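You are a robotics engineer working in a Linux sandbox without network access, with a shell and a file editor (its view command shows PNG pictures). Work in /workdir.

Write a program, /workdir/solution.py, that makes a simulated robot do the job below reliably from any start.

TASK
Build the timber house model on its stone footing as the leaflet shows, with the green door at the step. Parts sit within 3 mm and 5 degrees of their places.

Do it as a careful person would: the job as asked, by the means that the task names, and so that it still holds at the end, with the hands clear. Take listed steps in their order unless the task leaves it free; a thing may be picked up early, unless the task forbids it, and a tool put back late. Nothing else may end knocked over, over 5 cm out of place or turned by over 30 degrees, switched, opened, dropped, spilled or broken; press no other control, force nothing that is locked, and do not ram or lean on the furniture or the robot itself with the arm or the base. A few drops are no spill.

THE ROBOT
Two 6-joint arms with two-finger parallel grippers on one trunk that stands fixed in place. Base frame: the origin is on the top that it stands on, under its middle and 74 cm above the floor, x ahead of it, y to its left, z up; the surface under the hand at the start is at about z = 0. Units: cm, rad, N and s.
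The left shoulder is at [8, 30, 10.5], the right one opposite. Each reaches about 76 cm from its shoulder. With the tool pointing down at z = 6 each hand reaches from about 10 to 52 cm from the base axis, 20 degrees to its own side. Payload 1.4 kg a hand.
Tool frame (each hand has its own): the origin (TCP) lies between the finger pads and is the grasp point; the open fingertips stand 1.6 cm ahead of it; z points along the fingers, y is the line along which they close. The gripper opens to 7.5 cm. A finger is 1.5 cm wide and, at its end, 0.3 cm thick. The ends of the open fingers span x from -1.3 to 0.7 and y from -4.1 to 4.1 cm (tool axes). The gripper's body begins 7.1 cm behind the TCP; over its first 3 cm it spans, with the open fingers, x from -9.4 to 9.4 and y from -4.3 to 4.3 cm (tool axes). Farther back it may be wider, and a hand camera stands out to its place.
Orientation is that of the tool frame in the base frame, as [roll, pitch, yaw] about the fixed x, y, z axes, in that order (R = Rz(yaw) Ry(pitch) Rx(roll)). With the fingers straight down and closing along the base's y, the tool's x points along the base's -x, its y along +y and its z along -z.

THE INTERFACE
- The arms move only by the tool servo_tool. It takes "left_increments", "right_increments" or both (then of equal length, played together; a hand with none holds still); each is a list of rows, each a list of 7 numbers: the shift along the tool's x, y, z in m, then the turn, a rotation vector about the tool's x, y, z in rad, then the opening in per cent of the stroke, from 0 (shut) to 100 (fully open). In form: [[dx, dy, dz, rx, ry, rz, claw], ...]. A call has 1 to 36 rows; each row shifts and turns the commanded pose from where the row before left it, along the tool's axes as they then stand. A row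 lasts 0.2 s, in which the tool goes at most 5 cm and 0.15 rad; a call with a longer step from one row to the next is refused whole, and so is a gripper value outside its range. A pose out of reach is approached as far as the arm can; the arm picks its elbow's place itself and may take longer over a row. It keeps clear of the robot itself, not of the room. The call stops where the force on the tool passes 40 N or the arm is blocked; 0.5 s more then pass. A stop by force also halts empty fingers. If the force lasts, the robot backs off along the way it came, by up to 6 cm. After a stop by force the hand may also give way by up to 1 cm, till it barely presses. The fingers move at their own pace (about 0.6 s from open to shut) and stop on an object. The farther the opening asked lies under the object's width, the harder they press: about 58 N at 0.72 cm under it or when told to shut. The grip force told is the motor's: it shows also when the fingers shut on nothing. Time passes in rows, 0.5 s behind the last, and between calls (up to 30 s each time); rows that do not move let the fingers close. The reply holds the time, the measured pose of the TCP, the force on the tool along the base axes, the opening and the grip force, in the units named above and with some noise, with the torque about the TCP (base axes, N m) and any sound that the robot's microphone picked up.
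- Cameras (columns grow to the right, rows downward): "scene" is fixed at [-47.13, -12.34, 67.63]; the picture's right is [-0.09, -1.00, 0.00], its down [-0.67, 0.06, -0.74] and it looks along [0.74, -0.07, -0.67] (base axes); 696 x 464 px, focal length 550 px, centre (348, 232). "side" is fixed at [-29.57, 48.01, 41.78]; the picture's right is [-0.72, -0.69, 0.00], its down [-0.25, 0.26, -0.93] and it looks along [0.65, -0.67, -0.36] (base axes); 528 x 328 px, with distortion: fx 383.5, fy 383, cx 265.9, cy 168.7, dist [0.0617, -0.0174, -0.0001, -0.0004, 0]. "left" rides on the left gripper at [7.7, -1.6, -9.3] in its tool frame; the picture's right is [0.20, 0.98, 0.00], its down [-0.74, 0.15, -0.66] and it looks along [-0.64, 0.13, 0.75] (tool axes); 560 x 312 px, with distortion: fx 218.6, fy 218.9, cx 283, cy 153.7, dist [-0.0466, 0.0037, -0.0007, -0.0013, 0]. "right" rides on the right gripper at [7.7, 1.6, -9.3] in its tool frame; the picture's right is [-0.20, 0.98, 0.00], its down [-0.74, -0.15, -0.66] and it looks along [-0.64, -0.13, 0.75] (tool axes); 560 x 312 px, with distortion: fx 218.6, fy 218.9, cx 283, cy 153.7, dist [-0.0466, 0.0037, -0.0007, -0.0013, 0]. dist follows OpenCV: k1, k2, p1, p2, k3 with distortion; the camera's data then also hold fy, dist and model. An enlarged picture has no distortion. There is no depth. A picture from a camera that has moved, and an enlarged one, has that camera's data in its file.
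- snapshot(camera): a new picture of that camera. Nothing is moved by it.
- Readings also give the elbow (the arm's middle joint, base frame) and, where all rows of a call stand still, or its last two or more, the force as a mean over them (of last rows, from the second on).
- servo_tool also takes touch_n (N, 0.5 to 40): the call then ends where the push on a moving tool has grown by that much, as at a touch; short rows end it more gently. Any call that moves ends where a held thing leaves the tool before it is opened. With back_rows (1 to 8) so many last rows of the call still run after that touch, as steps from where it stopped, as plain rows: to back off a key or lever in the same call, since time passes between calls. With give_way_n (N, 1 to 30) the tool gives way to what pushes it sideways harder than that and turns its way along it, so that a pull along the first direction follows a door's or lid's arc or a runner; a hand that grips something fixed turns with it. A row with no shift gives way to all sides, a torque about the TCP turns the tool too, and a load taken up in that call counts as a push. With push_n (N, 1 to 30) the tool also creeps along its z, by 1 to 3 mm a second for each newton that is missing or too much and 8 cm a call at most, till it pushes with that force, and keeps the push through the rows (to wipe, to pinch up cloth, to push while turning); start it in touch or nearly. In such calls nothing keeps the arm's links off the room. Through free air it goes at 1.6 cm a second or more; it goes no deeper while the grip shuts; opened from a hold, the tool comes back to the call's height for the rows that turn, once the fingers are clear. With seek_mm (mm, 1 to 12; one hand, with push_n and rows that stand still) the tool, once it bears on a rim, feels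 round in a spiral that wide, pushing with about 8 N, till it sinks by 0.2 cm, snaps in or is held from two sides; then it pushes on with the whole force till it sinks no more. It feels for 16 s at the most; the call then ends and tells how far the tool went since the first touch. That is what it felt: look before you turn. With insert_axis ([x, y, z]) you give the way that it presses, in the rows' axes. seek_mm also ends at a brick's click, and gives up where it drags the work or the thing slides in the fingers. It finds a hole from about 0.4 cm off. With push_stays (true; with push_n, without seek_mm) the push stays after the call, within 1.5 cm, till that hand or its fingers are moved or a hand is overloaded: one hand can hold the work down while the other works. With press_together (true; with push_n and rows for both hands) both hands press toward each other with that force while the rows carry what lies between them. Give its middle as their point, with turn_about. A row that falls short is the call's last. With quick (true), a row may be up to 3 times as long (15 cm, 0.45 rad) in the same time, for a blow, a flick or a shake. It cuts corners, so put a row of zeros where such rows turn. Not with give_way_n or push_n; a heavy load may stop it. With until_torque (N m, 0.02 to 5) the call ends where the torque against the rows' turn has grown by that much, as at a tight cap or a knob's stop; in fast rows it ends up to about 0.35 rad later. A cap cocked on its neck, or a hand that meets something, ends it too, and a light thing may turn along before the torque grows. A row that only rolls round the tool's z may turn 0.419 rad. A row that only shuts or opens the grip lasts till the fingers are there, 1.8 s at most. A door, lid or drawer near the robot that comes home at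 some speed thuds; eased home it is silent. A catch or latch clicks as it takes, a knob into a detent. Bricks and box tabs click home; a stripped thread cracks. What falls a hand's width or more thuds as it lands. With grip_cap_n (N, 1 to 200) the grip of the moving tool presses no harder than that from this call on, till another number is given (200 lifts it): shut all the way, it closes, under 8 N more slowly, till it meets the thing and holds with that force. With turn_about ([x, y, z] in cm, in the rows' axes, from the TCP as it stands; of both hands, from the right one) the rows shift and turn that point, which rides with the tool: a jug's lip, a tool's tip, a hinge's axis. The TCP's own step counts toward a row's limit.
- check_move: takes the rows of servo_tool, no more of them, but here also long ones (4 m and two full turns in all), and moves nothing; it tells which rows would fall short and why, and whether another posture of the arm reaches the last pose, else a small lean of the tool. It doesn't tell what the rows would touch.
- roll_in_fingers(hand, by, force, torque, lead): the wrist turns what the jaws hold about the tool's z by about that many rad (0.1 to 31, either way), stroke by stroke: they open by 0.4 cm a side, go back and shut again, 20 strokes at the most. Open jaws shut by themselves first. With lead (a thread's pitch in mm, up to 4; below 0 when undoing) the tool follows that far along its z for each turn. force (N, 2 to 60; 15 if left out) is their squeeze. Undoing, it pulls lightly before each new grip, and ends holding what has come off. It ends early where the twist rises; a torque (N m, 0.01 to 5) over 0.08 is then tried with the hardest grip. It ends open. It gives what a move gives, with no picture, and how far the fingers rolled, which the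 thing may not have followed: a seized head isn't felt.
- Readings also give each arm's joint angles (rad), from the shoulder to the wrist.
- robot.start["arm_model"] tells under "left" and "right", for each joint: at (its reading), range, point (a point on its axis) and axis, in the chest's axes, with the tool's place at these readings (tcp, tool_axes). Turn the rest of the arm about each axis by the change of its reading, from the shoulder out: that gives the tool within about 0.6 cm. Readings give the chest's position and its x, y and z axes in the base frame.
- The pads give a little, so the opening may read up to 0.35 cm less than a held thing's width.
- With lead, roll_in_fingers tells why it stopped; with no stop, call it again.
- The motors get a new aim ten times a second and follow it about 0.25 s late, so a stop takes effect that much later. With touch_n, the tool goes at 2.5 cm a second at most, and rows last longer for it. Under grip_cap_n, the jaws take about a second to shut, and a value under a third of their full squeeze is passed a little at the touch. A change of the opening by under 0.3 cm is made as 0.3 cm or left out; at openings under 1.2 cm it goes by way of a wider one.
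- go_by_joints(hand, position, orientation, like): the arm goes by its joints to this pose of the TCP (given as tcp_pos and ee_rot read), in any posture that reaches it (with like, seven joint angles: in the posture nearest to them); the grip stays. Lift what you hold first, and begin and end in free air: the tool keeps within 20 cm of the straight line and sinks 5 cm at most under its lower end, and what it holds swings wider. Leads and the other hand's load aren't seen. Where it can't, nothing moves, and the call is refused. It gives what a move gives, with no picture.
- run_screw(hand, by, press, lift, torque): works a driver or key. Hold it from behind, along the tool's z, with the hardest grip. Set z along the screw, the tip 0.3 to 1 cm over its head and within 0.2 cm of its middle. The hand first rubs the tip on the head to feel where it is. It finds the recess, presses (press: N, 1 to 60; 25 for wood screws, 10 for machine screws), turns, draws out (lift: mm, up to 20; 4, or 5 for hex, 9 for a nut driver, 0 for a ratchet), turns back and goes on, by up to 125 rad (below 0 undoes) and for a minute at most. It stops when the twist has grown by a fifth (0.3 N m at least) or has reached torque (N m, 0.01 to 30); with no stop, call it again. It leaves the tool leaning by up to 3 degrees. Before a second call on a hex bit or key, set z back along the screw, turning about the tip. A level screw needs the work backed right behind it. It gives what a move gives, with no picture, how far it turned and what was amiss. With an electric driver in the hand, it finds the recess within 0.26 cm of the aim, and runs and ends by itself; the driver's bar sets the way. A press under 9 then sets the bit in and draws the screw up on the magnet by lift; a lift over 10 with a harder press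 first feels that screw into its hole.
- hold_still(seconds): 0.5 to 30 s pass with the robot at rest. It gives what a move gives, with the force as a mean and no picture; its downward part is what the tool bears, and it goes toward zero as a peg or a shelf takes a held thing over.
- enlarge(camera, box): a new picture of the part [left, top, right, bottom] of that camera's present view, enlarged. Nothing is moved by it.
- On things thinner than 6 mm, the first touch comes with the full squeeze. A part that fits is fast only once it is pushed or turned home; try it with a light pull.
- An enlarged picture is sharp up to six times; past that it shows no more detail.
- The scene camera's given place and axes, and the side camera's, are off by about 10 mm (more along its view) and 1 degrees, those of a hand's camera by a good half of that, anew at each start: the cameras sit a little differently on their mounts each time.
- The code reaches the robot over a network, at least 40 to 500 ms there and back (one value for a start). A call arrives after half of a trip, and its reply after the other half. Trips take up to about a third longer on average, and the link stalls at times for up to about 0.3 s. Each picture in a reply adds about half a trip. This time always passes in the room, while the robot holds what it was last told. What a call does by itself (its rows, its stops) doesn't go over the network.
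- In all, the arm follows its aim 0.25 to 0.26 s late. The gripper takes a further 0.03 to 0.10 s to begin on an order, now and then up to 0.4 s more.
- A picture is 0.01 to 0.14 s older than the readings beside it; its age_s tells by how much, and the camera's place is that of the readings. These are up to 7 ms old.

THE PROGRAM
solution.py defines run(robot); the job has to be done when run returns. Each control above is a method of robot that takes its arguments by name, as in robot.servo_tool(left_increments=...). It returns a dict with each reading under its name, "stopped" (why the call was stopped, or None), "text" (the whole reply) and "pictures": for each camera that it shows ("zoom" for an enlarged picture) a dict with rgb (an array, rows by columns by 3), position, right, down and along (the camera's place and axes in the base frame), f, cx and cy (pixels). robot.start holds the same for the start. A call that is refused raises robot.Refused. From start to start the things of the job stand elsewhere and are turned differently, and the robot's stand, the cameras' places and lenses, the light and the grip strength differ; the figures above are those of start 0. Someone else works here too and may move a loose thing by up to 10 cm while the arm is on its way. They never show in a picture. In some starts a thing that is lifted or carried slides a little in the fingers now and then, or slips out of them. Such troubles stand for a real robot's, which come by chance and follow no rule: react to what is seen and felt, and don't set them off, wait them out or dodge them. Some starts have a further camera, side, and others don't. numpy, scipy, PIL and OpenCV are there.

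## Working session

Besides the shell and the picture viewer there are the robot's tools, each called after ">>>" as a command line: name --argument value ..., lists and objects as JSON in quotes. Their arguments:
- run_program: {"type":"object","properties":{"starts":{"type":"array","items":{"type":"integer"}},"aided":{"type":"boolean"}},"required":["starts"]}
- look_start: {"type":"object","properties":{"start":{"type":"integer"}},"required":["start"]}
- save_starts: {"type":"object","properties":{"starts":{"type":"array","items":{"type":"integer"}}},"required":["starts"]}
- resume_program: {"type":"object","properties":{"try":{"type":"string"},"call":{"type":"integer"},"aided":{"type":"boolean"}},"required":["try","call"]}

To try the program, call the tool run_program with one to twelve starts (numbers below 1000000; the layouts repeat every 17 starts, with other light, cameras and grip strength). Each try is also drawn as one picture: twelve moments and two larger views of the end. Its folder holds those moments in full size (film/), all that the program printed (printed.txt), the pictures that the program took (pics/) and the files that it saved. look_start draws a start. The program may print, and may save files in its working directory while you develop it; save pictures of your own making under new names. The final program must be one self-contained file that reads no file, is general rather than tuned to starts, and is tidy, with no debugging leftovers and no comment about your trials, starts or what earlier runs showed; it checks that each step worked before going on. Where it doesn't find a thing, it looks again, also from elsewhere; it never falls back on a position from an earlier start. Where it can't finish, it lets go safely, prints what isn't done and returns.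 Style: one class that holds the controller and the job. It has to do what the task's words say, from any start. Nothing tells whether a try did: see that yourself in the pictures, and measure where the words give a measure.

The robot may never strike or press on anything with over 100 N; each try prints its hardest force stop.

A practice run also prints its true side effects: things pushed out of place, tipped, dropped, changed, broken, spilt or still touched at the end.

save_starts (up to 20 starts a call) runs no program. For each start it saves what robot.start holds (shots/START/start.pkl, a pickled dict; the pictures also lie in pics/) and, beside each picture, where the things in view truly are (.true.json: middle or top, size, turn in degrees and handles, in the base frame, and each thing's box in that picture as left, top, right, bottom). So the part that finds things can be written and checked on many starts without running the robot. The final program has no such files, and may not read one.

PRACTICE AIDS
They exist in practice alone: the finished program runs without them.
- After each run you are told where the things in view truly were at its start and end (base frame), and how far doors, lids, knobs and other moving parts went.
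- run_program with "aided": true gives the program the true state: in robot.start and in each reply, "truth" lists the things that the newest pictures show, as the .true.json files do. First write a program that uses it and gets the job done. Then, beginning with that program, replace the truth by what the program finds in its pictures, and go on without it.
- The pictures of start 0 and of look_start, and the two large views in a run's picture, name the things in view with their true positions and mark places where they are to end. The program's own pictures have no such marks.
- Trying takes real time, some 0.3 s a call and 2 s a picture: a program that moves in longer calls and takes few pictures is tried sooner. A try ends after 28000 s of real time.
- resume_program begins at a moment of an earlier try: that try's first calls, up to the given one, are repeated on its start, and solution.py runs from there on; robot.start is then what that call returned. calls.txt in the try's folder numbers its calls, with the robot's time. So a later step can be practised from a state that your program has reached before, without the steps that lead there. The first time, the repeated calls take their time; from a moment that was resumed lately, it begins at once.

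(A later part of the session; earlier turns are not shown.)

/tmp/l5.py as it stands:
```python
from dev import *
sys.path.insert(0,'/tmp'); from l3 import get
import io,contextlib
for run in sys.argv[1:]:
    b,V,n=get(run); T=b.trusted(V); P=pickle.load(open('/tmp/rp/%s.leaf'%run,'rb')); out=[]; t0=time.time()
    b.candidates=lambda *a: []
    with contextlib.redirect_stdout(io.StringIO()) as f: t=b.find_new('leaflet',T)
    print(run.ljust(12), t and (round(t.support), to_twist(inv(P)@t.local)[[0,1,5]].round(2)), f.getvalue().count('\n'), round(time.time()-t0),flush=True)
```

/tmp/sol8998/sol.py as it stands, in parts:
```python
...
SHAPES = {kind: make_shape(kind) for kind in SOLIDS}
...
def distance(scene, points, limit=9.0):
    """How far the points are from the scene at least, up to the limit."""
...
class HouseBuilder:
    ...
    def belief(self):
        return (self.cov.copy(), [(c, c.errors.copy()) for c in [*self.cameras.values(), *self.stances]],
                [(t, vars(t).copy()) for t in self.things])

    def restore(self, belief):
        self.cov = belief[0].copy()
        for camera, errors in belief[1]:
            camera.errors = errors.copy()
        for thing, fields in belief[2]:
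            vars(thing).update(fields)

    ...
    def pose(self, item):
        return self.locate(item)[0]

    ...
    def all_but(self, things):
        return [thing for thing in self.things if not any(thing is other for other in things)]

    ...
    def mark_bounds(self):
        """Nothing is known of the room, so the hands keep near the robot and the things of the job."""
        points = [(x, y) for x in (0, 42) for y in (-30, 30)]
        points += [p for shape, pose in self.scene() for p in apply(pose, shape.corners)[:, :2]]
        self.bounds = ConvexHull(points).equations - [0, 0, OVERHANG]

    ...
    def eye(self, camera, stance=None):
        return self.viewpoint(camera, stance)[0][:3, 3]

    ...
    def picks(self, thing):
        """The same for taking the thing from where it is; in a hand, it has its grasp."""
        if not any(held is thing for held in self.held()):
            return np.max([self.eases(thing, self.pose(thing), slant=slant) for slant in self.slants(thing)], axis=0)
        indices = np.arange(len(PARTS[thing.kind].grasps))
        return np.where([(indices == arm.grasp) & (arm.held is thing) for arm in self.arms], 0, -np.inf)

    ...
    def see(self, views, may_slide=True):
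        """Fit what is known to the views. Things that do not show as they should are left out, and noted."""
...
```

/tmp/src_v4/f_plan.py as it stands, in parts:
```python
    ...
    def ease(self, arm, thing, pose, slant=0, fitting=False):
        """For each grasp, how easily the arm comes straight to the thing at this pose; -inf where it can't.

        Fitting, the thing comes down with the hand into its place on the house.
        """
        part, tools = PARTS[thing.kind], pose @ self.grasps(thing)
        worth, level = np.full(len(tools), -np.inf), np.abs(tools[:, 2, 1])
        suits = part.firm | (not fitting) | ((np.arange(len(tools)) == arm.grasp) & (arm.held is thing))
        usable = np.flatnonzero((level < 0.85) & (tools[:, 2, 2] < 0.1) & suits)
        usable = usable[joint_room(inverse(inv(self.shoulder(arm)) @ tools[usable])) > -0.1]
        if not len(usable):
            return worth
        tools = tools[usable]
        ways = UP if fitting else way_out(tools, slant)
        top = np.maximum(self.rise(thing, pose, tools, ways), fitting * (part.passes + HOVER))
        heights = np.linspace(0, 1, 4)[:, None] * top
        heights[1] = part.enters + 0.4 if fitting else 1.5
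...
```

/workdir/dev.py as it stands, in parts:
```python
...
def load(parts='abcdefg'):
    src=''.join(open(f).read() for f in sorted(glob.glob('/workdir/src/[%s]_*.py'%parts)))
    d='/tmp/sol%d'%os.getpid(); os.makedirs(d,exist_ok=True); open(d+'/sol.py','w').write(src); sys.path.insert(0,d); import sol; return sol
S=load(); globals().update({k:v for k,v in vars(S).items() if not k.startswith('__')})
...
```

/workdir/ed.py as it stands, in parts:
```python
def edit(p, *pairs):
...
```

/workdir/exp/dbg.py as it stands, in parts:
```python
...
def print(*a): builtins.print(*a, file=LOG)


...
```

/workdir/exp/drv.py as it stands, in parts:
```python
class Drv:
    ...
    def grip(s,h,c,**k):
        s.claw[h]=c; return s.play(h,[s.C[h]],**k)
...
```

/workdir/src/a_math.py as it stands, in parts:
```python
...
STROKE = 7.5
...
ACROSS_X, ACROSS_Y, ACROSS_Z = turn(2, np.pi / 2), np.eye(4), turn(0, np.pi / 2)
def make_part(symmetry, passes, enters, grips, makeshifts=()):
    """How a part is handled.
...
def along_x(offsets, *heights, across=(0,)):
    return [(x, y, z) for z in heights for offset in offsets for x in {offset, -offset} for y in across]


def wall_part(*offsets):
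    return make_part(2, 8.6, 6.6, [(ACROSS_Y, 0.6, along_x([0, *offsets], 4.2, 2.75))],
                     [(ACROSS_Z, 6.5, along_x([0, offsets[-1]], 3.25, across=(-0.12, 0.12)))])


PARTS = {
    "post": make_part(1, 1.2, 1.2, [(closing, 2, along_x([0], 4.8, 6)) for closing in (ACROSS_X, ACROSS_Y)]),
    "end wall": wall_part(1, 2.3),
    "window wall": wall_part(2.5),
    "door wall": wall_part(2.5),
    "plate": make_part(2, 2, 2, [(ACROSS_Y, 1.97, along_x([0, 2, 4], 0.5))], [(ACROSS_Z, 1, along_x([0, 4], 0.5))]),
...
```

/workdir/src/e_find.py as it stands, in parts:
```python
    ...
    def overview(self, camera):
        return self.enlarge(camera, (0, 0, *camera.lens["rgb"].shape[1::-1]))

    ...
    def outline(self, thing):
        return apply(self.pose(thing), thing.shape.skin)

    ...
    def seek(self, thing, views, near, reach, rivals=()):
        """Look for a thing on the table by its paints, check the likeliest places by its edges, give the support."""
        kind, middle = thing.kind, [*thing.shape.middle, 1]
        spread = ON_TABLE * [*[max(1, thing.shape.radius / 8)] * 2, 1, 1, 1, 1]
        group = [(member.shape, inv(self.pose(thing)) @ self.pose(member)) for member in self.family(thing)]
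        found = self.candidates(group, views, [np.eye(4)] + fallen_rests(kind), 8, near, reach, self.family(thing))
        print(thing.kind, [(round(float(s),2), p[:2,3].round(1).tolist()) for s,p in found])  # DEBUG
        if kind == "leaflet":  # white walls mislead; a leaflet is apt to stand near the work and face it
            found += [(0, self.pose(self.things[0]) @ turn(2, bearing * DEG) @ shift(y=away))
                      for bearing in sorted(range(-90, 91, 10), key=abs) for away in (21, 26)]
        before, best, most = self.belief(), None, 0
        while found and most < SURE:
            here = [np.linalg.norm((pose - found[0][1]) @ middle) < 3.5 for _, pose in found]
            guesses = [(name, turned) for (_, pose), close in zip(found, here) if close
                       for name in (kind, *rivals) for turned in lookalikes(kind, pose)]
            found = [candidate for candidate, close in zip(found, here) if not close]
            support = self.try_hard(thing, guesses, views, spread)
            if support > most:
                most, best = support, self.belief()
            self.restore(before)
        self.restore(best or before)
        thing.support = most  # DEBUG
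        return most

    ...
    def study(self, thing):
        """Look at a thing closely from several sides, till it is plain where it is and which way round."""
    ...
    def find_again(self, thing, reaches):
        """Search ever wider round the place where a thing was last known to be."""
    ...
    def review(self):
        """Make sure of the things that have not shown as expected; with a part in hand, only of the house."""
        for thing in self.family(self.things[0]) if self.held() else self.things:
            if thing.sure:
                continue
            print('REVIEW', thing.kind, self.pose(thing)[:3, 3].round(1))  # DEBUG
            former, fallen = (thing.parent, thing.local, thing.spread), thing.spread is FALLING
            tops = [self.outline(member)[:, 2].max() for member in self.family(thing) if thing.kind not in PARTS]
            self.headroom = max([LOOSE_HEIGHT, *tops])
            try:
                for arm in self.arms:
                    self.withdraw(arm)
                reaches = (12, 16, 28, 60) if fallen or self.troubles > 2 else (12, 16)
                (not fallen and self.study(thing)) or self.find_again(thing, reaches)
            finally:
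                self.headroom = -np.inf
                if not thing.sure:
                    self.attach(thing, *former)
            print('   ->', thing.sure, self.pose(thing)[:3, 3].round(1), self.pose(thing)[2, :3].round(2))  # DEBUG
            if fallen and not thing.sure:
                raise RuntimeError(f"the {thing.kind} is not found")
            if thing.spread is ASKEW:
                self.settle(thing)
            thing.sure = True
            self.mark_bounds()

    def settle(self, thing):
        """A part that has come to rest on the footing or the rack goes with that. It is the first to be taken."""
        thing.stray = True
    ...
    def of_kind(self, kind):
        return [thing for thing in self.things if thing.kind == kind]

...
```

```bash
cd /workdir && python3 - <<'EOF'
from ed import edit
edit('src/e_find.py',
("""        while found and most < SURE:
""","""        while found:
"""),
("""                most, best = support, self.belief()
            self.restore(before)
""","""                most, best = support, self.belief()
                if support >= SURE and (kind in PARTS or thing.match > 0.85):
                    break
            self.restore(before)
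"""))
EOF
./py /tmp/l5.py 018_start3 027_start3 022_start2; grep -h -B3 -A3 "no grasp" runs/027_start{10,5,7}/log.txt | cut -c1-160 | head -70; ls runs/027_start10/st_* runs/027_start5/st_* runs/027_start7/st_* | tr '\n' ' '; cat /tmp/p6.py
```

```text
018_start3   (85, array([ 0.04,  0.05, -0.  ])) 5 6
027_start3   (66, array([ 0.  , -0.09,  0.  ])) 5 5
022_start2   (39, array([-0.24, -0.17,  0.  ])) 2 0
      [d31] err [-0.18 -0.04 -0.  ] yaw -0 tilt 90.0/90
   study end wall 2 15.9 0.98
   -> True [32.8 26.7  0.3] [-0.  1.  0.]
TROUBLE no grasp brings the end wall to its place
=== call 281
TROUBLE no grasp brings the end wall to its place
VERDICT end wall FAIL
######### plate 9
=== call 282
--
      [d73] err [-0.22  0.14 -0.02] yaw 0 tilt 64.8/65
   study end wall 2 18.4 1.0
   -> True [46.1 31.   0.2] [0.   0.9  0.43]
TROUBLE no grasp brings the end wall to its place
=== call 495
TROUBLE no grasp brings the end wall to its place
VERDICT end wall FAIL
######### plate 15
=== call 496
--
      [d158] err [-0.04  0.02 -0.1 ] yaw 0 tilt 77.9/78
   study end wall 2 16.2 0.95
   -> True [38.1 34.8  1.6] [ 0.01 -0.98  0.21]
TROUBLE no grasp brings the end wall to its place
=== call 848
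TROUBLE no grasp brings the end wall to its place
VERDICT end wall FAIL
ridge beam:ok roof:ok gable:ok door wall:ok plate:ok chimney:ok end wall:FAIL
runs/027_start10/st_116.pkl runs/027_start10/st_123.pkl runs/027_start10/st_126.pkl runs/027_start10/st_171.pkl runs/027_start10/st_193.pkl runs/027_start10/st_209.pkl runs/027_start10/st_229.pkl runs/027_start10/st_246.pkl runs/027_start10/st_251.pkl runs/027_start10/st_254.pkl runs/027_start10/st_280.pkl runs/027_start10/st_281.pkl runs/027_start10/st_282.pkl runs/027_start10/st_297.pkl runs/027_start10/st_302.pkl runs/027_start10/st_305.pkl runs/027_start10/st_359.pkl runs/027_start10/st_360.pkl runs/027_start10/st_394.pkl runs/027_start10/st_426.pkl runs/027_start10/st_444.pkl runs/027_start10/st_449.pkl runs/027_start10/st_452.pkl runs/027_start10/st_494.pkl runs/027_start10/st_525.pkl runs/027_start10/st_543.pkl runs/027_start10/st_546.pkl runs/027_start10/st_588.pkl runs/027_start10/st_620.pkl runs/027_start10/st_636.pkl runs/027_start10/st_641.pkl runs/027_start10/st_644.pkl runs/027_start10/st_687.pkl runs/027_start10/st_719.pkl runs/027_start10/st_737.pkl runs/027_start10/st_742.pkl runs/027_start10/st_745.pkl runs/027_start10/st_795.pkl runs/027_start10/st_96.pkl runs/027_start5/st_104.pkl runs/027_start5/st_123.pkl runs/027_start5/st_126.pkl runs/027_start5/st_168.pkl runs/027_start5/st_200.pkl runs/027_start5/st_217.pkl runs/027_start5/st_219.pkl runs/027_start5/st_220.pkl runs/027_start5/st_225.pkl runs/027_start5/st_228.pkl runs/027_start5/st_291.pkl runs/027_start5/st_325.pkl runs/027_start5/st_343.pkl runs/027_start5/st_348.pkl runs/027_start5/st_351.pkl runs/027_start5/st_393.pkl runs/027_start5/st_410.pkl runs/027_start5/st_442.pkl runs/027_start5/st_460.pkl runs/027_start5/st_465.pkl runs/027_start5/st_468.pkl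 runs/027_start5/st_494.pkl runs/027_start5/st_495.pkl runs/027_start5/st_496.pkl runs/027_start5/st_512.pkl runs/027_start5/st_517.pkl runs/027_start5/st_520.pkl runs/027_start5/st_565.pkl runs/027_start5/st_594.pkl runs/027_start5/st_611.pkl runs/027_start5/st_613.pkl runs/027_start5/st_643.pkl runs/027_start5/st_660.pkl runs/027_start5/st_663.pkl runs/027_start5/st_714.pkl runs/027_start7/st_125.pkl runs/027_start7/st_140.pkl runs/027_start7/st_145.pkl runs/027_start7/st_148.pkl runs/027_start7/st_191.pkl runs/027_start7/st_201.pkl runs/027_start7/st_221.pkl runs/027_start7/st_224.pkl runs/027_start7/st_271.pkl runs/027_start7/st_279.pkl runs/027_start7/st_293.pkl runs/027_start7/st_298.pkl runs/027_start7/st_301.pkl runs/027_start7/st_359.pkl runs/027_start7/st_365.pkl runs/027_start7/st_368.pkl runs/027_start7/st_371.pkl runs/027_start7/st_377.pkl runs/027_start7/st_378.pkl runs/027_start7/st_478.pkl runs/027_start7/st_483.pkl runs/027_start7/st_486.pkl runs/027_start7/st_535.pkl runs/027_start7/st_554.pkl runs/027_start7/st_572.pkl runs/027_start7/st_616.pkl runs/027_start7/st_621.pkl runs/027_start7/st_624.pkl runs/027_start7/st_695.pkl runs/027_start7/st_727.pkl runs/027_start7/st_754.pkl runs/027_start7/st_757.pkl runs/027_start7/st_776.pkl runs/027_start7/st_777.pkl runs/027_start7/st_792.pkl runs/027_start7/st_811.pkl runs/027_start7/st_816.pkl runs/027_start7/st_819.pkl runs/027_start7/st_847.pkl runs/027_start7/st_848.pkl sys=__import__('sys'); sys.path.insert(0,'/tmp')
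from p1 import *
rng=np.random.default_rng(1)
for n in map(int,sys.argv[1:]):
    b=world(n)
    for step,(kind,place) in enumerate(STEPS):
        th=[t for t in b.of_kind(kind) if t.step is None][0]
        if step in (3,4,6,7,9,11,12,13,14):
            for rest in fallen_rests(kind):
                a,f=b.pose(th)[:2,3].copy(),b.pose(b.things[0])[:2,3]
                keep=(th.parent,th.local,th.spread)
                for k in range(300):
                    P=shift(*(a+(f-a)*rng.random()+rng.normal(size=2)*(4+k/20)))@turn(2,rng.random()*7)@rest
                    if distance(b.scene([th]),apply(P,th.shape.skin)).min()>1.5 and np.hypot(*P[:2,3])>14 and np.hypot(P[0,3]-6,abs(P[1,3])-30)>14: break
                b.attach(th,None,P,ON_TABLE); out=[]; t=time.time()
                do_step(b,[th],place,out)
                print(n,kind,P[:2,3].round(0),'|'.join(out),'%.0fs'%(time.time()-t),flush=True)
                b.attach(th,*keep)
        b.attach(th,b.things[0],place,ON_TABLE); th.step=1
```

```bash
cd /workdir && cat > /tmp/g1.py <<'EOF'
from dev import *
SHARED = {**SHAPES, **{k: getattr(S,k) for k in ('ON_TABLE', 'IN_SLOT', 'IN_HAND', 'SLID', 'SET_DOWN', 'FALLING', 'ASKEW')}}
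def state(run,call):
    class U(pickle.Unpickler):
        def persistent_load(p,k): return SHARED[k]
    b=HouseBuilder.__new__(HouseBuilder); vars(b).update(U(open(f'/workdir/runs/{run}/st_{call}.pkl','rb')).load()); return b
if __name__=='__main__':
  for run,call in (('027_start10',281),('027_start5',495),('027_start7',848)):
    b=state(run,call); t=[t for t in b.of_kind('end wall') if t.spread is not S.IN_SLOT][0]
    print(run,b.pose(t)[:3].round(2).tolist(),t.parent and t.parent.kind,t.stray)
    pk=b.picks(t); print(' picks',np.isfinite(pk).sum(1),pk.max())
    sc=b.scene; b.scene=lambda without=(),seen_from=np.eye(4): []
    pk=b.picks(t); print(' picks alone',np.isfinite(pk).sum(1),pk.max()); del b.scene
    print(' near',[(o.kind,round(float(distance([(o.shape,b.pose(o))],b.outline(t)).min()),1)) for o in b.all_but([t]) if distance([(o.shape,b.pose(o))],b.outline(t)).min()<6])
EOF
./py /tmp/g1.py; ./show 027_start10:31:01 027_start5:73:01 027_start7:158:01
```

```text
027_start10 [[-0.91, -0.0, -0.42, 32.83], [-0.42, -0.0, 0.91, 26.68], [-0.0, 1.0, 0.0, 0.3]] None False
 picks [0 0] -inf
 picks alone [27  0] 3.6163961775456963
 near [('footing', 0.6), ('rack', 0.6), ('post', 0.3), ('post', 4.8)]
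027_start5 [[-0.65, 0.32, -0.68, 46.05], [-0.76, -0.28, 0.59, 31.03], [0.0, 0.9, 0.43, 0.2]] None True
 picks [0 0] -inf
 picks alone [0 0] -inf
 near [('leaflet', 0.2), ('rack', 0.4)]
027_start7 [[1.0, -0.0, -0.06, 38.14], [0.06, 0.21, 0.98, 34.75], [0.01, -0.98, 0.21, 1.63]] None True
 picks [0 0] -inf
 picks alone [53  0] 3.1225847954805226
 near [('roof', 0.4), ('rack', 0.6), ('window wall', 4.2), ('gable', 0.6), ('post', 5.9)]
```

View /workdir/v/a.png

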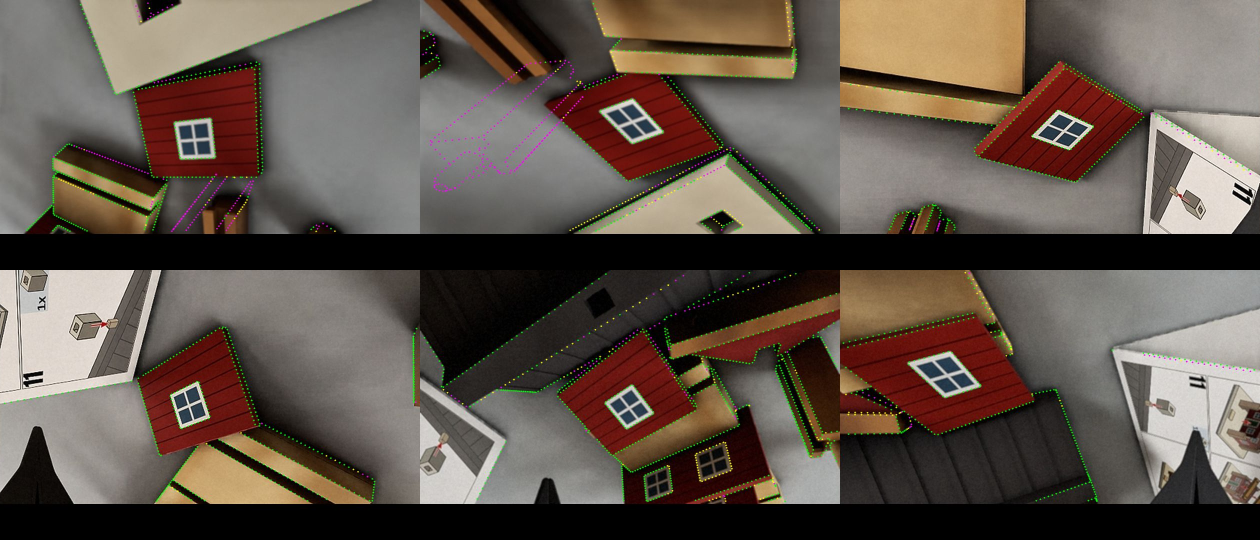

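```bash
cd /workdir && python3 - <<'EOF'
from ed import edit
edit('src/a_math.py',
(("def wall_part(*offsets):","PARTS = {"),
'''def wall_part(length, *offsets):
    faces = (-0.12, 0.12)
    makeshifts = [(ACROSS_Z, 6.5, along_x([0, length / 4, length / 2 - 0.9], 3.25, across=faces)),
                  (ACROSS_Y, 0.6, along_x([0, length / 2 - 1.2], 5.3, 1.2)),
                  (ACROSS_X, length, along_x([0], 3.25, 1.2, 5.3, across=faces))]
    return make_part(2, 8.6, 6.6, [(ACROSS_Y, 0.6, along_x([0, *offsets], 4.2, 2.75))],
                     [grip for grip in makeshifts if grip[1] < STROKE])


'''),
('wall_part(1, 2.3)','wall_part(6.85, 1, 2.3)'),
('"window wall": wall_part(2.5)','"window wall": wall_part(10.85, 2.5)'),
('"door wall": wall_part(2.5)','"door wall": wall_part(10.85, 2.5)'))
edit('src/f_plan.py',("(level < 0.85)","(level < 0.95)"))
edit('src/e_find.py',
("""            thing.sure = True
            self.mark_bounds()
""","""            thing.sure = True
            self.mark_bounds()
            if fallen:  # it may have knocked others
                self.see([self.overview(arm) for arm in self.arms])
"""),
("""                (not fallen and self.study(thing)) or self.find_again(thing, reaches)
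""","""                if fallen or not self.study(thing):
                    self.find_again(thing, reaches)
"""))
EOF
./py /tmp/g1.py; python3 - <<'EOF'
import sys; sys.path.insert(0,'/workdir')
from dev import *
print({k:len(p.grasps) for k,p in PARTS.items()})
EOF
```

```text
027_start10 [[-0.91, -0.0, -0.42, 32.83], [-0.42, -0.0, 0.91, 26.68], [-0.0, 1.0, 0.0, 0.3]] None False
 picks [4 0] 3.2797398879265134
 picks alone [70  0] 3.616396177545696
 near [('footing', 0.6), ('rack', 0.6), ('post', 0.3), ('post', 4.8)]
027_start5 [[-0.65, 0.32, -0.68, 46.05], [-0.76, -0.28, 0.59, 31.03], [0.0, 0.9, 0.43, 0.2]] None True
 picks [30  0] 3.1420918130560835
 picks alone [80  0] 3.173082857590686
 near [('leaflet', 0.2), ('rack', 0.4)]
027_start7 [[1.0, -0.0, -0.06, 38.14], [0.06, 0.21, 0.98, 34.75], [0.01, -0.98, 0.21, 1.63]] None True
 picks [14  0] 3.0317755054823654
 picks alone [232   0] 3.201672453592965
 near [('roof', 0.4), ('rack', 0.6), ('window wall', 4.2), ('gable', 0.6), ('post', 5.9)]
{'post': 384, 'end wall': 3072, 'window wall': 2112, 'door wall': 2112, 'plate': 768, 'gable': 864, 'ridge beam': 864, 'roof': 2016, 'chimney': 384}
```

```bash
cd /workdir && ./mk && cp -r src /tmp/src_v5
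```

```text
(no output)
```

>>> run_program --starts '[68,69,70,72,73,75,77,79,80,82,83,84]'

```text
start 68: the program ran to its end; ended at 1646 s after 1049 calls; force stops 0; side effects: none; picture: runs/029_start68/film.png
truly, at the start (base frame, cm): stone footing middle [26.8, -14.1, 1.3], turned -40.0 degrees; corner post middle [10.8, -15.2, 4.9], turned -28.0 degrees; corner post middle [-7.4, -19.5, 1.0], turned -59.0 degrees; corner post middle [7.3, -8.6, 4.9], turned -19.0 degrees; corner post middle [-8.7, -7.5, 4.9], turned 81.0 degrees; window wall middle [10.4, 6.6, 3.9], turned 48.0 degrees; end wall middle [14.5, 3.0, 3.9], turned 48.0 degrees; end wall middle [6.3, 10.3, 3.9], turned 48.0 degrees; door wall middle [2.2, 13.9, 3.9], turned 48.0 degrees; wall plate middle [28.9, -37.5, 0.5], turned -29.0 degrees; wall plate middle [21.3, -38.1, 0.5], turned -46.0 degrees; gable middle [43.3, -21.4, 2.3], turned -50.0 degrees; gable middle [48.3, -27.3, 2.3], turned -39.0 degrees; ridge beam middle [40.3, -34.9, 2.6], turned -48.0 degrees; roof middle [67.1, -28.9, 3.2], turned -39.0 degrees; chimney middle [44.1, -47.4, 1.5], turned -79.0 degrees
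truly, at the end (base frame, cm): stone footing middle [26.8, -14.1, 1.3], turned -40.0 degrees; corner post middle [33.9, -14.9, 5.7], turned 140.0 degrees; corner post middle [28.8, -21.0, 5.7], turned 50.0 degrees; corner post middle [24.8, -7.1, 5.7], turned -130.0 degrees; corner post middle [19.6, -13.3, 5.7], turned -40.0 degrees; window wall middle [29.4, -11.0, 5.3], turned 140.0 degrees; end wall middle [22.2, -10.2, 5.3], turned 50.0 degrees; end wall middle [31.3, -17.9, 5.3], turned 50.0 degrees; door wall middle [24.2, -17.2, 5.3], turned -40.0 degrees; wall plate middle [29.4, -11.0, 9.1], turned 140.0 degrees; wall plate middle [24.2, -17.1, 9.1], turned 140.0 degrees; gable middle [22.2, -10.2, 11.9], turned -40.0 degrees; gable middle [31.3, -17.9, 11.9], turned -40.0 degrees; ridge beam middle [26.8, -14.1, 15.0], turned -40.0 degrees; roof middle [26.8, -14.1, 13.0], turned -40.0 degrees; chimney middle [26.7, -14.1, 17.7], turned -40.0 degrees
The house is built. END troubles 7 call 1049 clock 1646 cpu 501

start 69: the program ran to its end; ended at 1515 s after 925 calls; force stops 0; side effects: none; picture: runs/029_start69/film.png
truly, at the start (base frame, cm): stone footing middle [39.0, 16.9, 1.3], turned -84.0 degrees; corner post middle [19.9, 22.0, 4.9], turned -87.0 degrees; corner post middle [16.4, 36.2, 4.9], turned -14.0 degrees; corner post middle [23.6, 40.5, 4.9], turned -120.0 degrees; corner post middle [28.9, 56.3, 4.9], turned 4.0 degrees; window wall middle [35.9, 37.7, 3.9], turned -25.0 degrees; end wall middle [33.6, 32.7, 3.9], turned -25.0 degrees; end wall middle [38.2, 42.7, 3.9], turned -25.0 degrees; door wall middle [40.6, 47.7, 3.9], turned -25.0 degrees; wall plate middle [13.9, 3.0, 0.5], turned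 -104.0 degrees; wall plate middle [21.9, -12.1, 0.5], turned -90.0 degrees; gable middle [37.8, 0.1, 2.3], turned -90.0 degrees; gable middle [37.3, -6.6, 2.3], turned -115.0 degrees; ridge beam middle [29.5, -8.0, 2.6], turned -90.0 degrees; roof middle [44.4, -20.6, 3.2], turned -88.0 degrees; chimney middle [26.6, -24.2, 1.5], turned -78.0 degrees
truly, at the end (base frame, cm): stone footing middle [39.0, 16.9, 1.3], turned -84.0 degrees; corner post middle [43.7, 11.3, 5.7], turned 96.0 degrees; corner post middle [35.7, 10.5, 5.7], turned 5.0 degrees; corner post middle [42.4, 23.3, 5.7], turned -174.0 degrees; corner post middle [34.5, 22.5, 5.7], turned -84.0 degrees; window wall middle [43.0, 17.4, 5.3], turned -84.0 degrees; end wall middle [38.4, 22.9, 5.3], turned 6.0 degrees; end wall middle [39.7, 10.9, 5.3], turned 6.0 degrees; door wall middle [35.1, 16.5, 5.3], turned -84.0 degrees; wall plate middle [43.0, 17.3, 9.1], turned 96.0 degrees; wall plate middle [35.1, 16.5, 9.1], turned -85.0 degrees; gable middle [38.4, 22.9, 11.9], turned -84.0 degrees; gable middle [39.6, 10.9, 11.9], turned -84.0 degrees; ridge beam middle [39.0, 17.0, 15.0], turned -84.0 degrees; roof middle [39.0, 16.9, 13.0], turned -84.0 degrees; chimney middle [39.0, 17.0, 17.7], turned 6.0 degrees
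The house is built. END troubles 0 call 925 clock 1515 cpu 321

start 70: the program ran to its end; ended at 1457 s after 914 calls; force stops 0; side effects: none; picture: runs/029_start70/film.png
truly, at the start (base frame, cm): stone footing middle [33.0, 16.0, 1.3], turned -82.0 degrees; corner post middle [22.2, 29.7, 4.9], turned -108.0 degrees; corner post middle [16.7, 28.9, 4.9], turned 38.0 degrees; corner post middle [17.4, 39.3, 4.9], turned -73.0 degrees; corner post middle [20.2, 48.8, 4.9], turned -23.0 degrees; window wall middle [39.9, 42.8, 3.9], turned 6.0 degrees; end wall middle [40.6, 37.3, 3.9], turned 6.0 degrees; end wall middle [39.3, 48.3, 3.9], turned 6.0 degrees; door wall middle [38.7, 53.7, 3.9], turned 6.0 degrees; wall plate middle [12.5, 5.4, 0.5], turned -95.0 degrees; wall plate middle [19.2, -2.4, 0.5], turned -88.0 degrees; gable middle [40.8, -0.4, 2.3], turned -87.0 degrees; gable middle [41.4, -6.6, 2.3], turned -89.0 degrees; ridge beam middle [31.5, -12.8, 2.6], turned -77.0 degrees; roof middle [49.6, -20.4, 3.2], turned -123.0 degrees; chimney middle [35.1, -26.0, 1.5], turned -111.0 degrees
truly, at the end (base frame, cm): stone footing middle [33.0, 16.0, 1.3], turned -82.0 degrees; corner post middle [28.2, 21.4, 5.7], turned -82.0 degrees; corner post middle [29.8, 9.5, 5.7], turned 8.0 degrees; corner post middle [37.8, 10.6, 5.7], turned 98.0 degrees; corner post middle [36.2, 22.4, 5.7], turned -172.0 degrees; window wall middle [36.9, 16.6, 5.3], turned -82.0 degrees; end wall middle [32.2, 21.9, 5.3], turned 8.0 degrees; end wall middle [33.9, 10.1, 5.3], turned 8.0 degrees; door wall middle [29.0, 15.4, 5.3], turned -82.0 degrees; wall plate middle [37.0, 16.5, 9.1], turned 98.0 degrees; wall plate middle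 [29.1, 15.4, 9.1], turned -82.0 degrees; gable middle [32.2, 21.9, 11.9], turned -82.0 degrees; gable middle [33.8, 10.0, 11.9], turned -82.0 degrees; ridge beam middle [33.0, 15.9, 15.0], turned -82.0 degrees; roof middle [33.0, 15.9, 13.0], turned -82.0 degrees; chimney middle [32.9, 16.0, 17.7], turned -83.0 degrees
The house is built. END troubles 0 call 914 clock 1457 cpu 326

start 72: the program ran to its end; ended at 1486 s after 1011 calls; force stops 0; side effects: none; picture: runs/029_start72/film.png
truly, at the start (base frame, cm): stone footing middle [37.5, 13.5, 1.3], turned -88.0 degrees; corner post middle [24.6, 28.9, 4.9], turned -124.0 degrees; corner post middle [17.3, 37.4, 4.9], turned 30.0 degrees; corner post middle [16.5, 42.1, 4.9], turned -61.0 degrees; corner post middle [13.7, 48.5, 4.9], turned 32.0 degrees; window wall middle [36.3, 41.1, 3.9], turned -1.0 degrees; end wall middle [36.2, 35.6, 3.9], turned -1.0 degrees; end wall middle [36.4, 46.6, 3.9], turned -1.0 degrees; door wall middle [36.5, 52.1, 3.9], turned -1.0 degrees; wall plate middle [16.8, -9.1, 0.5], turned -54.0 degrees; wall plate middle [26.4, -9.8, 0.5], turned -90.0 degrees; gable middle [39.3, 0.2, 2.3], turned -89.0 degrees; gable middle [42.5, -10.4, 2.3], turned -87.0 degrees; ridge beam middle [32.3, -10.8, 2.6], turned -74.0 degrees; roof middle [48.1, -23.8, 3.2], turned -77.0 degrees; chimney middle [17.7, -21.9, 1.5], turned -89.0 degrees
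truly, at the end (base frame, cm): stone footing middle [37.5, 13.5, 1.3], turned -88.0 degrees; corner post middle [41.2, 19.7, 5.7], turned -178.0 degrees; corner post middle [33.2, 19.4, 5.7], turned -88.0 degrees; corner post middle [41.7, 7.7, 5.7], turned 93.0 degrees; corner post middle [33.7, 7.4, 5.7], turned 3.0 degrees; window wall middle [41.4, 13.8, 5.3], turned -88.0 degrees; end wall middle [37.2, 19.6, 5.3], turned 2.0 degrees; end wall middle [37.8, 7.5, 5.3], turned 3.0 degrees; door wall middle [33.5, 13.4, 5.3], turned -88.0 degrees; wall plate middle [41.5, 13.7, 9.1], turned 92.0 degrees; wall plate middle [33.5, 13.4, 9.1], turned -88.0 degrees; gable middle [37.3, 19.5, 11.9], turned -88.0 degrees; ridge beam middle [37.5, 13.6, 15.0], turned -88.0 degrees; roof middle [37.5, 13.6, 13.0], turned -88.0 degrees; chimney middle [37.5, 13.6, 17.7], turned 2.0 degrees; wall holder middle [36.3, 43.7, 1.1], turned -91.0 degrees
The house is built. END troubles 1 call 1011 clock 1486 cpu 349

start 73: the program ran to its end; ended at 1210 s after 936 calls; force stops 0; side effects: none; picture: runs/029_start73/film.png
truly, at the start (base frame, cm): stone footing middle [35.6, 12.7, 1.3], turned -93.0 degrees; corner post middle [20.6, 30.3, 4.9], turned -70.0 degrees; corner post middle [35.2, 26.2, 4.9], turned 18.0 degrees; corner post middle [26.2, 39.1, 4.9], turned -106.0 degrees; corner post middle [27.9, 56.0, 4.9], turned 17.0 degrees; window wall middle [37.8, 41.6, 3.9], turned -8.0 degrees; end wall middle [37.1, 36.1, 3.9], turned -8.0 degrees; end wall middle [38.5, 47.0, 3.9], turned -8.0 degrees; door wall middle [39.3, 52.5, 3.9], turned -8.0 degrees; wall plate middle [20.1, 5.9, 0.5], turned -93.0 degrees; wall plate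 middle [24.7, -8.0, 0.5], turned -90.0 degrees; gable middle [38.8, -1.6, 2.3], turned -99.0 degrees; gable middle [40.5, -6.5, 2.3], turned -90.0 degrees; ridge beam middle [28.8, -9.8, 2.6], turned -84.0 degrees; roof middle [48.9, -20.4, 3.2], turned -102.0 degrees; chimney middle [28.4, -22.3, 1.5], turned -79.0 degrees
truly, at the end (base frame, cm): stone footing middle [35.6, 12.7, 1.3], turned -93.0 degrees; corner post middle [32.0, 18.9, 5.7], turned -93.0 degrees; corner post middle [39.2, 6.4, 5.7], turned 86.0 degrees; corner post middle [40.0, 18.4, 5.7], turned 176.0 degrees; window wall middle [39.7, 12.5, 5.3], turned -94.0 degrees; end wall middle [36.0, 18.7, 5.3], turned -3.0 degrees; end wall middle [35.3, 6.7, 5.3], turned -4.0 degrees; door wall middle [31.6, 12.9, 5.3], turned -94.0 degrees; wall plate middle [39.6, 12.4, 9.1], turned 86.0 degrees; wall plate middle [31.5, 12.9, 9.1], turned -93.0 degrees; gable middle [36.0, 18.6, 11.9], turned -94.0 degrees; gable middle [35.2, 6.7, 11.9], turned -94.0 degrees; ridge beam middle [35.6, 12.7, 15.0], turned -94.0 degrees; roof middle [35.6, 12.7, 13.0], turned -94.0 degrees; chimney middle [35.6, 12.7, 17.7], turned -3.0 degrees; wall holder middle [38.1, 44.0, 1.1], turned -98.0 degrees
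The house is built. END troubles 0 call 936 clock 1210 cpu 356

start 75: the program ran to its end; ended at 1257 s after 906 calls; force stops 0; side effects: none; picture: runs/029_start75/film.png
truly, at the start (base frame, cm): stone footing middle [33.9, 15.8, 1.3], turned -86.0 degrees; corner post middle [19.5, 28.4, 4.9], turned -54.0 degrees; corner post middle [29.3, 43.5, 4.9], turned -26.0 degrees; corner post middle [20.9, 41.5, 4.9], turned -93.0 degrees; corner post middle [26.1, 54.1, 4.9], turned 8.0 degrees; window wall middle [38.8, 42.7, 3.9], turned 4.0 degrees; end wall middle [39.1, 37.2, 3.9], turned 4.0 degrees; end wall middle [38.4, 48.2, 3.9], turned 4.0 degrees; door wall middle [38.0, 53.7, 3.9], turned 4.0 degrees; wall plate middle [19.7, -0.2, 0.5], turned -90.0 degrees; wall plate middle [24.4, -7.2, 0.5], turned -89.0 degrees; gable middle [41.2, -0.6, 2.3], turned -95.0 degrees; gable middle [41.1, -6.7, 2.3], turned -86.0 degrees; ridge beam middle [31.0, -9.5, 2.6], turned -83.0 degrees; roof middle [44.8, -21.5, 3.2], turned -73.0 degrees; chimney middle [30.2, -26.3, 1.5], turned -75.0 degrees
truly, at the end (base frame, cm): stone footing middle [33.9, 15.8, 1.3], turned -86.0 degrees; corner post middle [30.3, 9.6, 5.7], turned 4.0 degrees; corner post middle [38.3, 10.1, 5.7], turned 94.0 degrees; corner post middle [37.5, 22.1, 5.7], turned -176.0 degrees; corner post middle [29.5, 21.6, 5.7], turned -86.0 degrees; window wall middle [37.9, 16.1, 5.3], turned -86.0 degrees; end wall middle [33.5, 21.8, 5.3], turned 3.0 degrees; end wall middle [34.3, 9.9, 5.3], turned 4.0 degrees; door wall middle [29.9, 15.6, 5.3], turned -86.0 degrees; wall plate middle [37.9, 16.1, 9.1], turned 94.0 degrees; wall plate middle [29.9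, 15.6, 9.1], turned -86.0 degrees; gable middle [33.5, 21.8, 11.9], turned -86.0 degrees; gable middle [34.3, 9.8, 11.9], turned -86.0 degrees; ridge beam middle [33.9, 15.8, 15.0], turned -86.0 degrees; roof middle [33.9, 15.9, 13.0], turned -86.0 degrees; chimney middle [33.9, 15.8, 17.7], turned 4.0 degrees
The house is built. END troubles 0 call 906 clock 1257 cpu 329

start 77: the program ran to its end; ended at 1317 s after 1011 calls; force stops 0; side effects: none; picture: runs/029_start77/film.png
truly, at the start (base frame, cm): stone footing middle [35.6, 14.9, 1.3], turned -67.0 degrees; corner post middle [14.5, 21.9, 4.9], turned -68.0 degrees; corner post middle [28.5, 30.8, 4.9], turned -6.0 degrees; corner post middle [18.7, 36.5, 4.9], turned -128.0 degrees; corner post middle [28.1, 51.6, 4.9], turned -23.0 degrees; window wall middle [36.3, 42.9, 3.9], turned -6.0 degrees; end wall middle [35.7, 37.4, 3.9], turned -6.0 degrees; end wall middle [36.9, 48.3, 3.9], turned -6.0 degrees; door wall middle [37.5, 53.8, 3.9], turned -6.0 degrees; wall plate middle [18.3, -0.7, 0.5], turned -78.0 degrees; wall plate middle [24.4, -7.1, 0.5], turned -96.0 degrees; gable middle [41.3, -1.3, 2.3], turned -103.0 degrees; gable middle [37.5, -7.0, 2.3], turned -91.0 degrees; ridge beam middle [29.5, -8.0, 2.6], turned -90.0 degrees; roof middle [50.3, -23.9, 3.2], turned -112.0 degrees; chimney middle [30.4, -23.7, 1.5], turned -129.0 degrees
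truly, at the end (base frame, cm): stone footing middle [35.6, 14.9, 1.3], turned -67.0 degrees; corner post middle [36.9, 22.1, 5.7], turned -157.0 degrees; corner post middle [29.5, 18.9, 5.7], turned -67.0 degrees; corner post middle [41.6, 11.0, 5.7], turned 113.0 degrees; window wall middle [39.2, 16.6, 5.3], turned -66.0 degrees; end wall middle [33.2, 20.5, 5.3], turned 23.0 degrees; end wall middle [38.0, 9.5, 5.3], turned 23.0 degrees; door wall middle [31.9, 13.4, 5.3], turned -67.0 degrees; wall plate middle [39.3, 16.6, 9.1], turned -67.0 degrees; wall plate middle [31.8, 13.4, 9.1], turned -67.0 degrees; gable middle [33.2, 20.5, 11.9], turned -67.0 degrees; gable middle [38.0, 9.5, 11.9], turned -67.0 degrees; ridge beam middle [35.6, 15.0, 15.0], turned -67.0 degrees; roof middle [35.6, 15.0, 13.0], turned -67.0 degrees; chimney middle [35.6, 14.9, 17.7], turned -157.0 degrees; wall holder middle [36.6, 45.4, 1.1], turned -96.0 degrees
The house is built. END troubles 2 call 1011 clock 1317 cpu 361

start 79: the program ran to its end; ended at 1655 s after 1021 calls; force stops 0; side effects: none; picture: runs/029_start79/film.png
truly, at the start (base frame, cm): stone footing middle [39.2, 13.1, 1.3], turned -100.0 degrees; corner post middle [19.1, 17.6, 4.9], turned -65.0 degrees; corner post middle [21.0, 26.0, 4.9], turned -19.0 degrees; corner post middle [25.7, 30.3, 4.9], turned -64.0 degrees; corner post middle [12.8, 35.6, 4.9], turned 0.0 degrees; window wall middle [38.3, 38.4, 3.9], turned -8.0 degrees; end wall middle [37.5, 32.9, 3.9], turned -8.0 degrees; end wall middle [39.1, 43.8, 3.9], turned -8.0 degrees; door wall middle [39.9, 49.3, 3.9], turned -8.0 degrees; wall plate middle [17.6, -8.0, 0.5], turned -97.0 degrees; wall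 plate middle [24.7, -13.7, 0.5], turned -90.0 degrees; gable middle [38.9, -1.2, 2.3], turned -91.0 degrees; gable middle [37.5, -6.3, 2.3], turned -105.0 degrees; ridge beam middle [28.8, -12.7, 2.6], turned -89.0 degrees; roof middle [48.5, -24.0, 3.2], turned -80.0 degrees; chimney middle [36.2, -27.2, 1.5], turned -60.0 degrees
truly, at the end (base frame, cm): stone footing middle [39.2, 13.1, 1.3], turned -100.0 degrees; corner post middle [36.3, 19.7, 5.7], turned -100.0 degrees; corner post middle [42.0, 6.5, 5.7], turned 80.0 degrees; corner post middle [44.2, 18.3, 5.7], turned 170.0 degrees; corner post middle [34.2, 7.9, 5.7], turned -10.0 degrees; window wall middle [43.1, 12.4, 5.3], turned -100.0 degrees; end wall middle [40.3, 19.1, 5.3], turned -10.0 degrees; end wall middle [38.1, 7.3, 5.3], turned -10.0 degrees; door wall middle [35.3, 13.8, 5.3], turned -100.0 degrees; wall plate middle [43.1, 12.4, 9.1], turned 80.0 degrees; wall plate middle [35.3, 13.8, 9.1], turned -101.0 degrees; gable middle [40.3, 19.1, 11.9], turned -101.0 degrees; gable middle [38.1, 7.2, 11.9], turned -100.0 degrees; ridge beam middle [39.1, 13.2, 15.0], turned -101.0 degrees; roof middle [39.2, 13.3, 13.0], turned 79.0 degrees; chimney middle [39.1, 13.2, 17.7], turned 79.0 degrees
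The house is built. END troubles 0 call 1021 clock 1654 cpu 384

start 80: the program ran to its end; ended at 1252 s after 963 calls; force stops 0; side effects: none; picture: runs/029_start80/film.png
truly, at the start (base frame, cm): stone footing middle [40.8, 14.6, 1.3], turned -95.0 degrees; corner post middle [27.6, 23.8, 4.9], turned -66.0 degrees; corner post middle [28.0, 32.3, 4.9], turned 0.0 degrees; corner post middle [17.9, 43.6, 4.9], turned -122.0 degrees; corner post middle [14.6, 50.6, 4.9], turned 13.0 degrees; window wall middle [41.4, 39.4, 3.9], turned 32.0 degrees; end wall middle [44.3, 34.7, 3.9], turned 32.0 degrees; end wall middle [38.5, 44.0, 3.9], turned 32.0 degrees; door wall middle [35.6, 48.7, 3.9], turned 32.0 degrees; wall plate middle [11.3, -2.9, 0.5], turned -87.0 degrees; wall plate middle [21.4, -0.7, 0.5], turned -56.0 degrees; gable middle [43.7, -0.8, 2.3], turned -82.0 degrees; gable middle [42.3, -8.0, 2.3], turned -97.0 degrees; ridge beam middle [31.8, -8.1, 2.6], turned -87.0 degrees; roof middle [48.7, -21.4, 3.2], turned -97.0 degrees; chimney middle [16.6, -14.6, 1.5], turned -101.0 degrees
truly, at the end (base frame, cm): stone footing middle [40.8, 14.6, 1.3], turned -95.0 degrees; corner post middle [37.3, 21.0, 5.7], turned -95.0 degrees; corner post middle [44.2, 8.3, 5.7], turned 85.0 degrees; corner post middle [36.3, 9.0, 5.7], turned -5.0 degrees; corner post middle [45.3, 20.2, 5.7], turned 175.0 degrees; window wall middle [44.7, 14.3, 5.3], turned -95.0 degrees; end wall middle [40.2, 8.7, 5.3], turned -5.0 degrees; end wall middle [41.3, 20.6, 5.3], turned -5.0 degrees; door wall middle [36.7, 15.0, 5.3], turned -95.0 degrees; wall plate middle [44.8, 14.2, 9.1], turned 85.0 degrees; wall plate middle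 [36.8, 15.0, 9.1], turned 85.0 degrees; gable middle [41.3, 20.6, 11.9], turned -95.0 degrees; gable middle [40.3, 8.7, 11.9], turned -95.0 degrees; ridge beam middle [40.8, 14.7, 15.0], turned -95.0 degrees; roof middle [40.8, 14.7, 13.0], turned -95.0 degrees; chimney middle [40.7, 14.7, 17.7], turned -5.0 degrees
The house is built. END troubles 1 call 963 clock 1252 cpu 342

start 82: the program ran to its end; ended at 4087 s after 1847 calls; force stops 0; side effects: house ridge is still touched; picture: runs/029_start82/film.png
truly, at the start (base frame, cm): stone footing middle [30.2, -13.0, 1.3], turned -36.0 degrees; corner post middle [12.1, -19.0, 4.9], turned -56.0 degrees; corner post middle [2.4, -9.2, 4.9], turned 13.0 degrees; corner post middle [1.1, -17.6, 4.9], turned -6.0 degrees; corner post middle [-2.0, -12.1, 4.9], turned 65.0 degrees; window wall middle [11.9, 4.6, 3.9], turned 38.0 degrees; end wall middle [15.4, 0.3, 3.9], turned 38.0 degrees; end wall middle [8.5, 8.9, 3.9], turned 38.0 degrees; door wall middle [5.1, 13.2, 3.9], turned 38.0 degrees; wall plate middle [26.5, -46.3, 0.5], turned -10.0 degrees; wall plate middle [29.3, -34.2, 0.5], turned -34.0 degrees; gable middle [42.9, -22.4, 2.3], turned -58.0 degrees; gable middle [48.7, -28.7, 2.3], turned -48.0 degrees; ridge beam middle [42.9, -36.8, 2.6], turned -45.0 degrees; roof middle [66.8, -29.8, 3.2], turned -49.0 degrees; chimney middle [56.5, -46.3, 1.5], turned -81.0 degrees
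truly, at the end (base frame, cm): stone footing middle [30.2, -13.0, 1.3], turned -36.0 degrees; corner post middle [27.8, -6.3, 5.7], turned -126.0 degrees; corner post middle [37.5, -13.3, 5.7], turned 144.0 degrees; corner post middle [23.1, -12.9, 5.7], turned -36.0 degrees; corner post middle [32.8, -19.8, 5.7], turned 54.0 degrees; window wall middle [32.7, -9.8, 5.3], turned 144.0 degrees; end wall middle [25.5, -9.5, 5.3], turned 54.0 degrees; end wall middle [35.2, -16.5, 5.3], turned 55.0 degrees; door wall middle [27.9, -16.4, 5.3], turned -36.0 degrees; wall plate middle [26.5, -46.3, 0.5], turned -10.0 degrees; wall plate middle [32.6, -9.8, 9.1], turned 144.0 degrees; gable middle [42.9, -22.4, 2.3], turned -58.0 degrees; gable middle [48.7, -28.7, 2.3], turned -48.0 degrees; ridge beam middle [27.1, -18.1, 11.5], turned -36.0 degrees; roof middle [66.8, -29.8, 3.2], turned -49.0 degrees; chimney middle [56.5, -46.3, 1.5], turned -81.0 degrees
r
    if s.total > 22: raise ValueError('too many troubles')
                     ^^^^^^^^^^^^^^^^^^^^^^^^^^^^^^^^^^^^^
ValueError: too many troubles

ValueError: too many troubles END troubles 23 call 1847 clock 4086 cpu 1941

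start 83: the program ran to its end; ended at 1466 s after 935 calls; force stops 0; side effects: none; picture: runs/029_start83/film.png
truly, at the start (base frame, cm): stone footing middle [40.3, -2.6, 1.3], turned -90.0 degrees; corner post middle [21.6, 13.8, 4.9], turned -104.0 degrees; corner post middle [22.9, 18.8, 4.9], turned 31.0 degrees; corner post middle [13.1, 18.6, 4.9], turned -112.0 degrees; corner post middle [18.9, 32.2, 4.9], turned 7.0 degrees; window wall middle [40.9, 20.2, 3.9], turned -13.0 degrees; end wall middle [39.7, 14.9, 3.9], turned -13.0 degrees; end wall middle [42.2, 25.6, 3.9], turned -13.0 degrees; door wall middle [43.5, 30.9, 3.9], turned -13.0 degrees; wall plate middle [20.0, -18.7, 0.5], turned -97.0 degrees; wall plate middle [24.7, -28.0, 0.5], turned -90.0 degrees; gable middle [39.3, -21.8, 2.3], turned -81.0 degrees; gable middle [39.1, -28.2, 2.3], turned -94.0 degrees; ridge beam middle [30.0, -26.1, 2.6], turned -88.0 degrees; roof middle [45.1, -41.4, 3.2], turned -78.0 degrees; chimney middle [30.9, -38.2, 1.5], turned -111.0 degrees
truly, at the end (base frame, cm): stone footing middle [40.3, -2.6, 1.3], turned -90.0 degrees; corner post middle [44.2, 3.4, 5.7], turned -180.0 degrees; corner post middle [44.3, -8.6, 5.7], turned 90.0 degrees; corner post middle [36.2, 3.4, 5.7], turned -89.0 degrees; corner post middle [36.3, -8.6, 5.7], turned 0.0 degrees; window wall middle [44.3, -2.6, 5.3], turned -89.0 degrees; end wall middle [40.4, -8.6, 5.3], turned -180.0 degrees; end wall middle [40.2, 3.4, 5.3], turned 0.0 degrees; door wall middle [36.3, -2.7, 5.3], turned -90.0 degrees; wall plate middle [44.3, -2.5, 9.1], turned 91.0 degrees; wall plate middle [36.3, -2.6, 9.1], turned -90.0 degrees; gable middle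 [40.3, -8.6, 11.9], turned -89.0 degrees; gable middle [40.2, 3.5, 11.9], turned -90.0 degrees; ridge beam middle [40.2, -2.5, 15.0], turned -90.0 degrees; roof middle [40.3, -2.6, 13.0], turned 90.0 degrees; chimney middle [40.3, -2.5, 17.7], turned -179.0 degrees
The house is built. END troubles 0 call 935 clock 1466 cpu 433

start 84: the program ran to its end; ended at 1411 s after 1030 calls; force stops 0; side effects: none; picture: runs/029_start84/film.png
truly, at the start (base frame, cm): stone footing middle [36.0, 14.1, 1.3], turned -83.0 degrees; corner post middle [29.5, 30.2, 4.9], turned -60.0 degrees; corner post middle [24.2, 30.7, 4.9], turned 15.0 degrees; corner post middle [19.2, 40.4, 4.9], turned -62.0 degrees; corner post middle [18.5, 53.1, 4.9], turned 9.0 degrees; window wall middle [41.1, 39.9, 3.9], turned 9.0 degrees; end wall middle [42.0, 34.4, 3.9], turned 9.0 degrees; end wall middle [40.3, 45.3, 3.9], turned 9.0 degrees; door wall middle [39.5, 50.7, 3.9], turned 9.0 degrees; wall plate middle [15.0, -7.0, 0.5], turned -72.0 degrees; wall plate middle [23.8, -7.1, 0.5], turned -88.0 degrees; gable middle [41.0, -1.9, 2.3], turned -91.0 degrees; gable middle [38.0, -8.0, 2.3], turned -79.0 degrees; ridge beam middle [28.9, -6.3, 2.6], turned -88.0 degrees; roof middle [43.2, -22.6, 3.2], turned -76.0 degrees; chimney middle [23.9, -18.5, 1.5], turned -113.0 degrees
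truly, at the end (base frame, cm): stone footing middle [36.0, 14.1, 1.3], turned -83.0 degrees; corner post middle [39.3, 20.5, 5.7], turned -173.0 degrees; corner post middle [40.7, 8.6, 5.7], turned 97.0 degrees; corner post middle [32.7, 7.7, 5.7], turned 6.0 degrees; corner post middle [31.4, 19.7, 5.7], turned -84.0 degrees; window wall middle [40.0, 14.6, 5.3], turned -84.0 degrees; end wall middle [35.4, 20.1, 5.3], turned 6.0 degrees; end wall middle [36.7, 8.2, 5.3], turned 6.0 degrees; door wall middle [32.0, 13.7, 5.3], turned -84.0 degrees; wall plate middle [40.0, 14.5, 9.1], turned -84.0 degrees; wall plate middle [32.0, 13.7, 9.1], turned -84.0 degrees; gable middle [35.4, 20.1, 11.9], turned -83.0 degrees; gable middle [36.8, 8.1, 11.9], turned -84.0 degrees; ridge beam middle [36.1, 14.1, 15.0], turned 97.0 degrees; roof middle [36.1, 14.0, 13.0], turned -84.0 degrees; chimney middle [36.0, 14.1, 17.7], turned 7.0 degrees
The house is built. END troubles 2 call 1030 clock 1410 cpu 369
```

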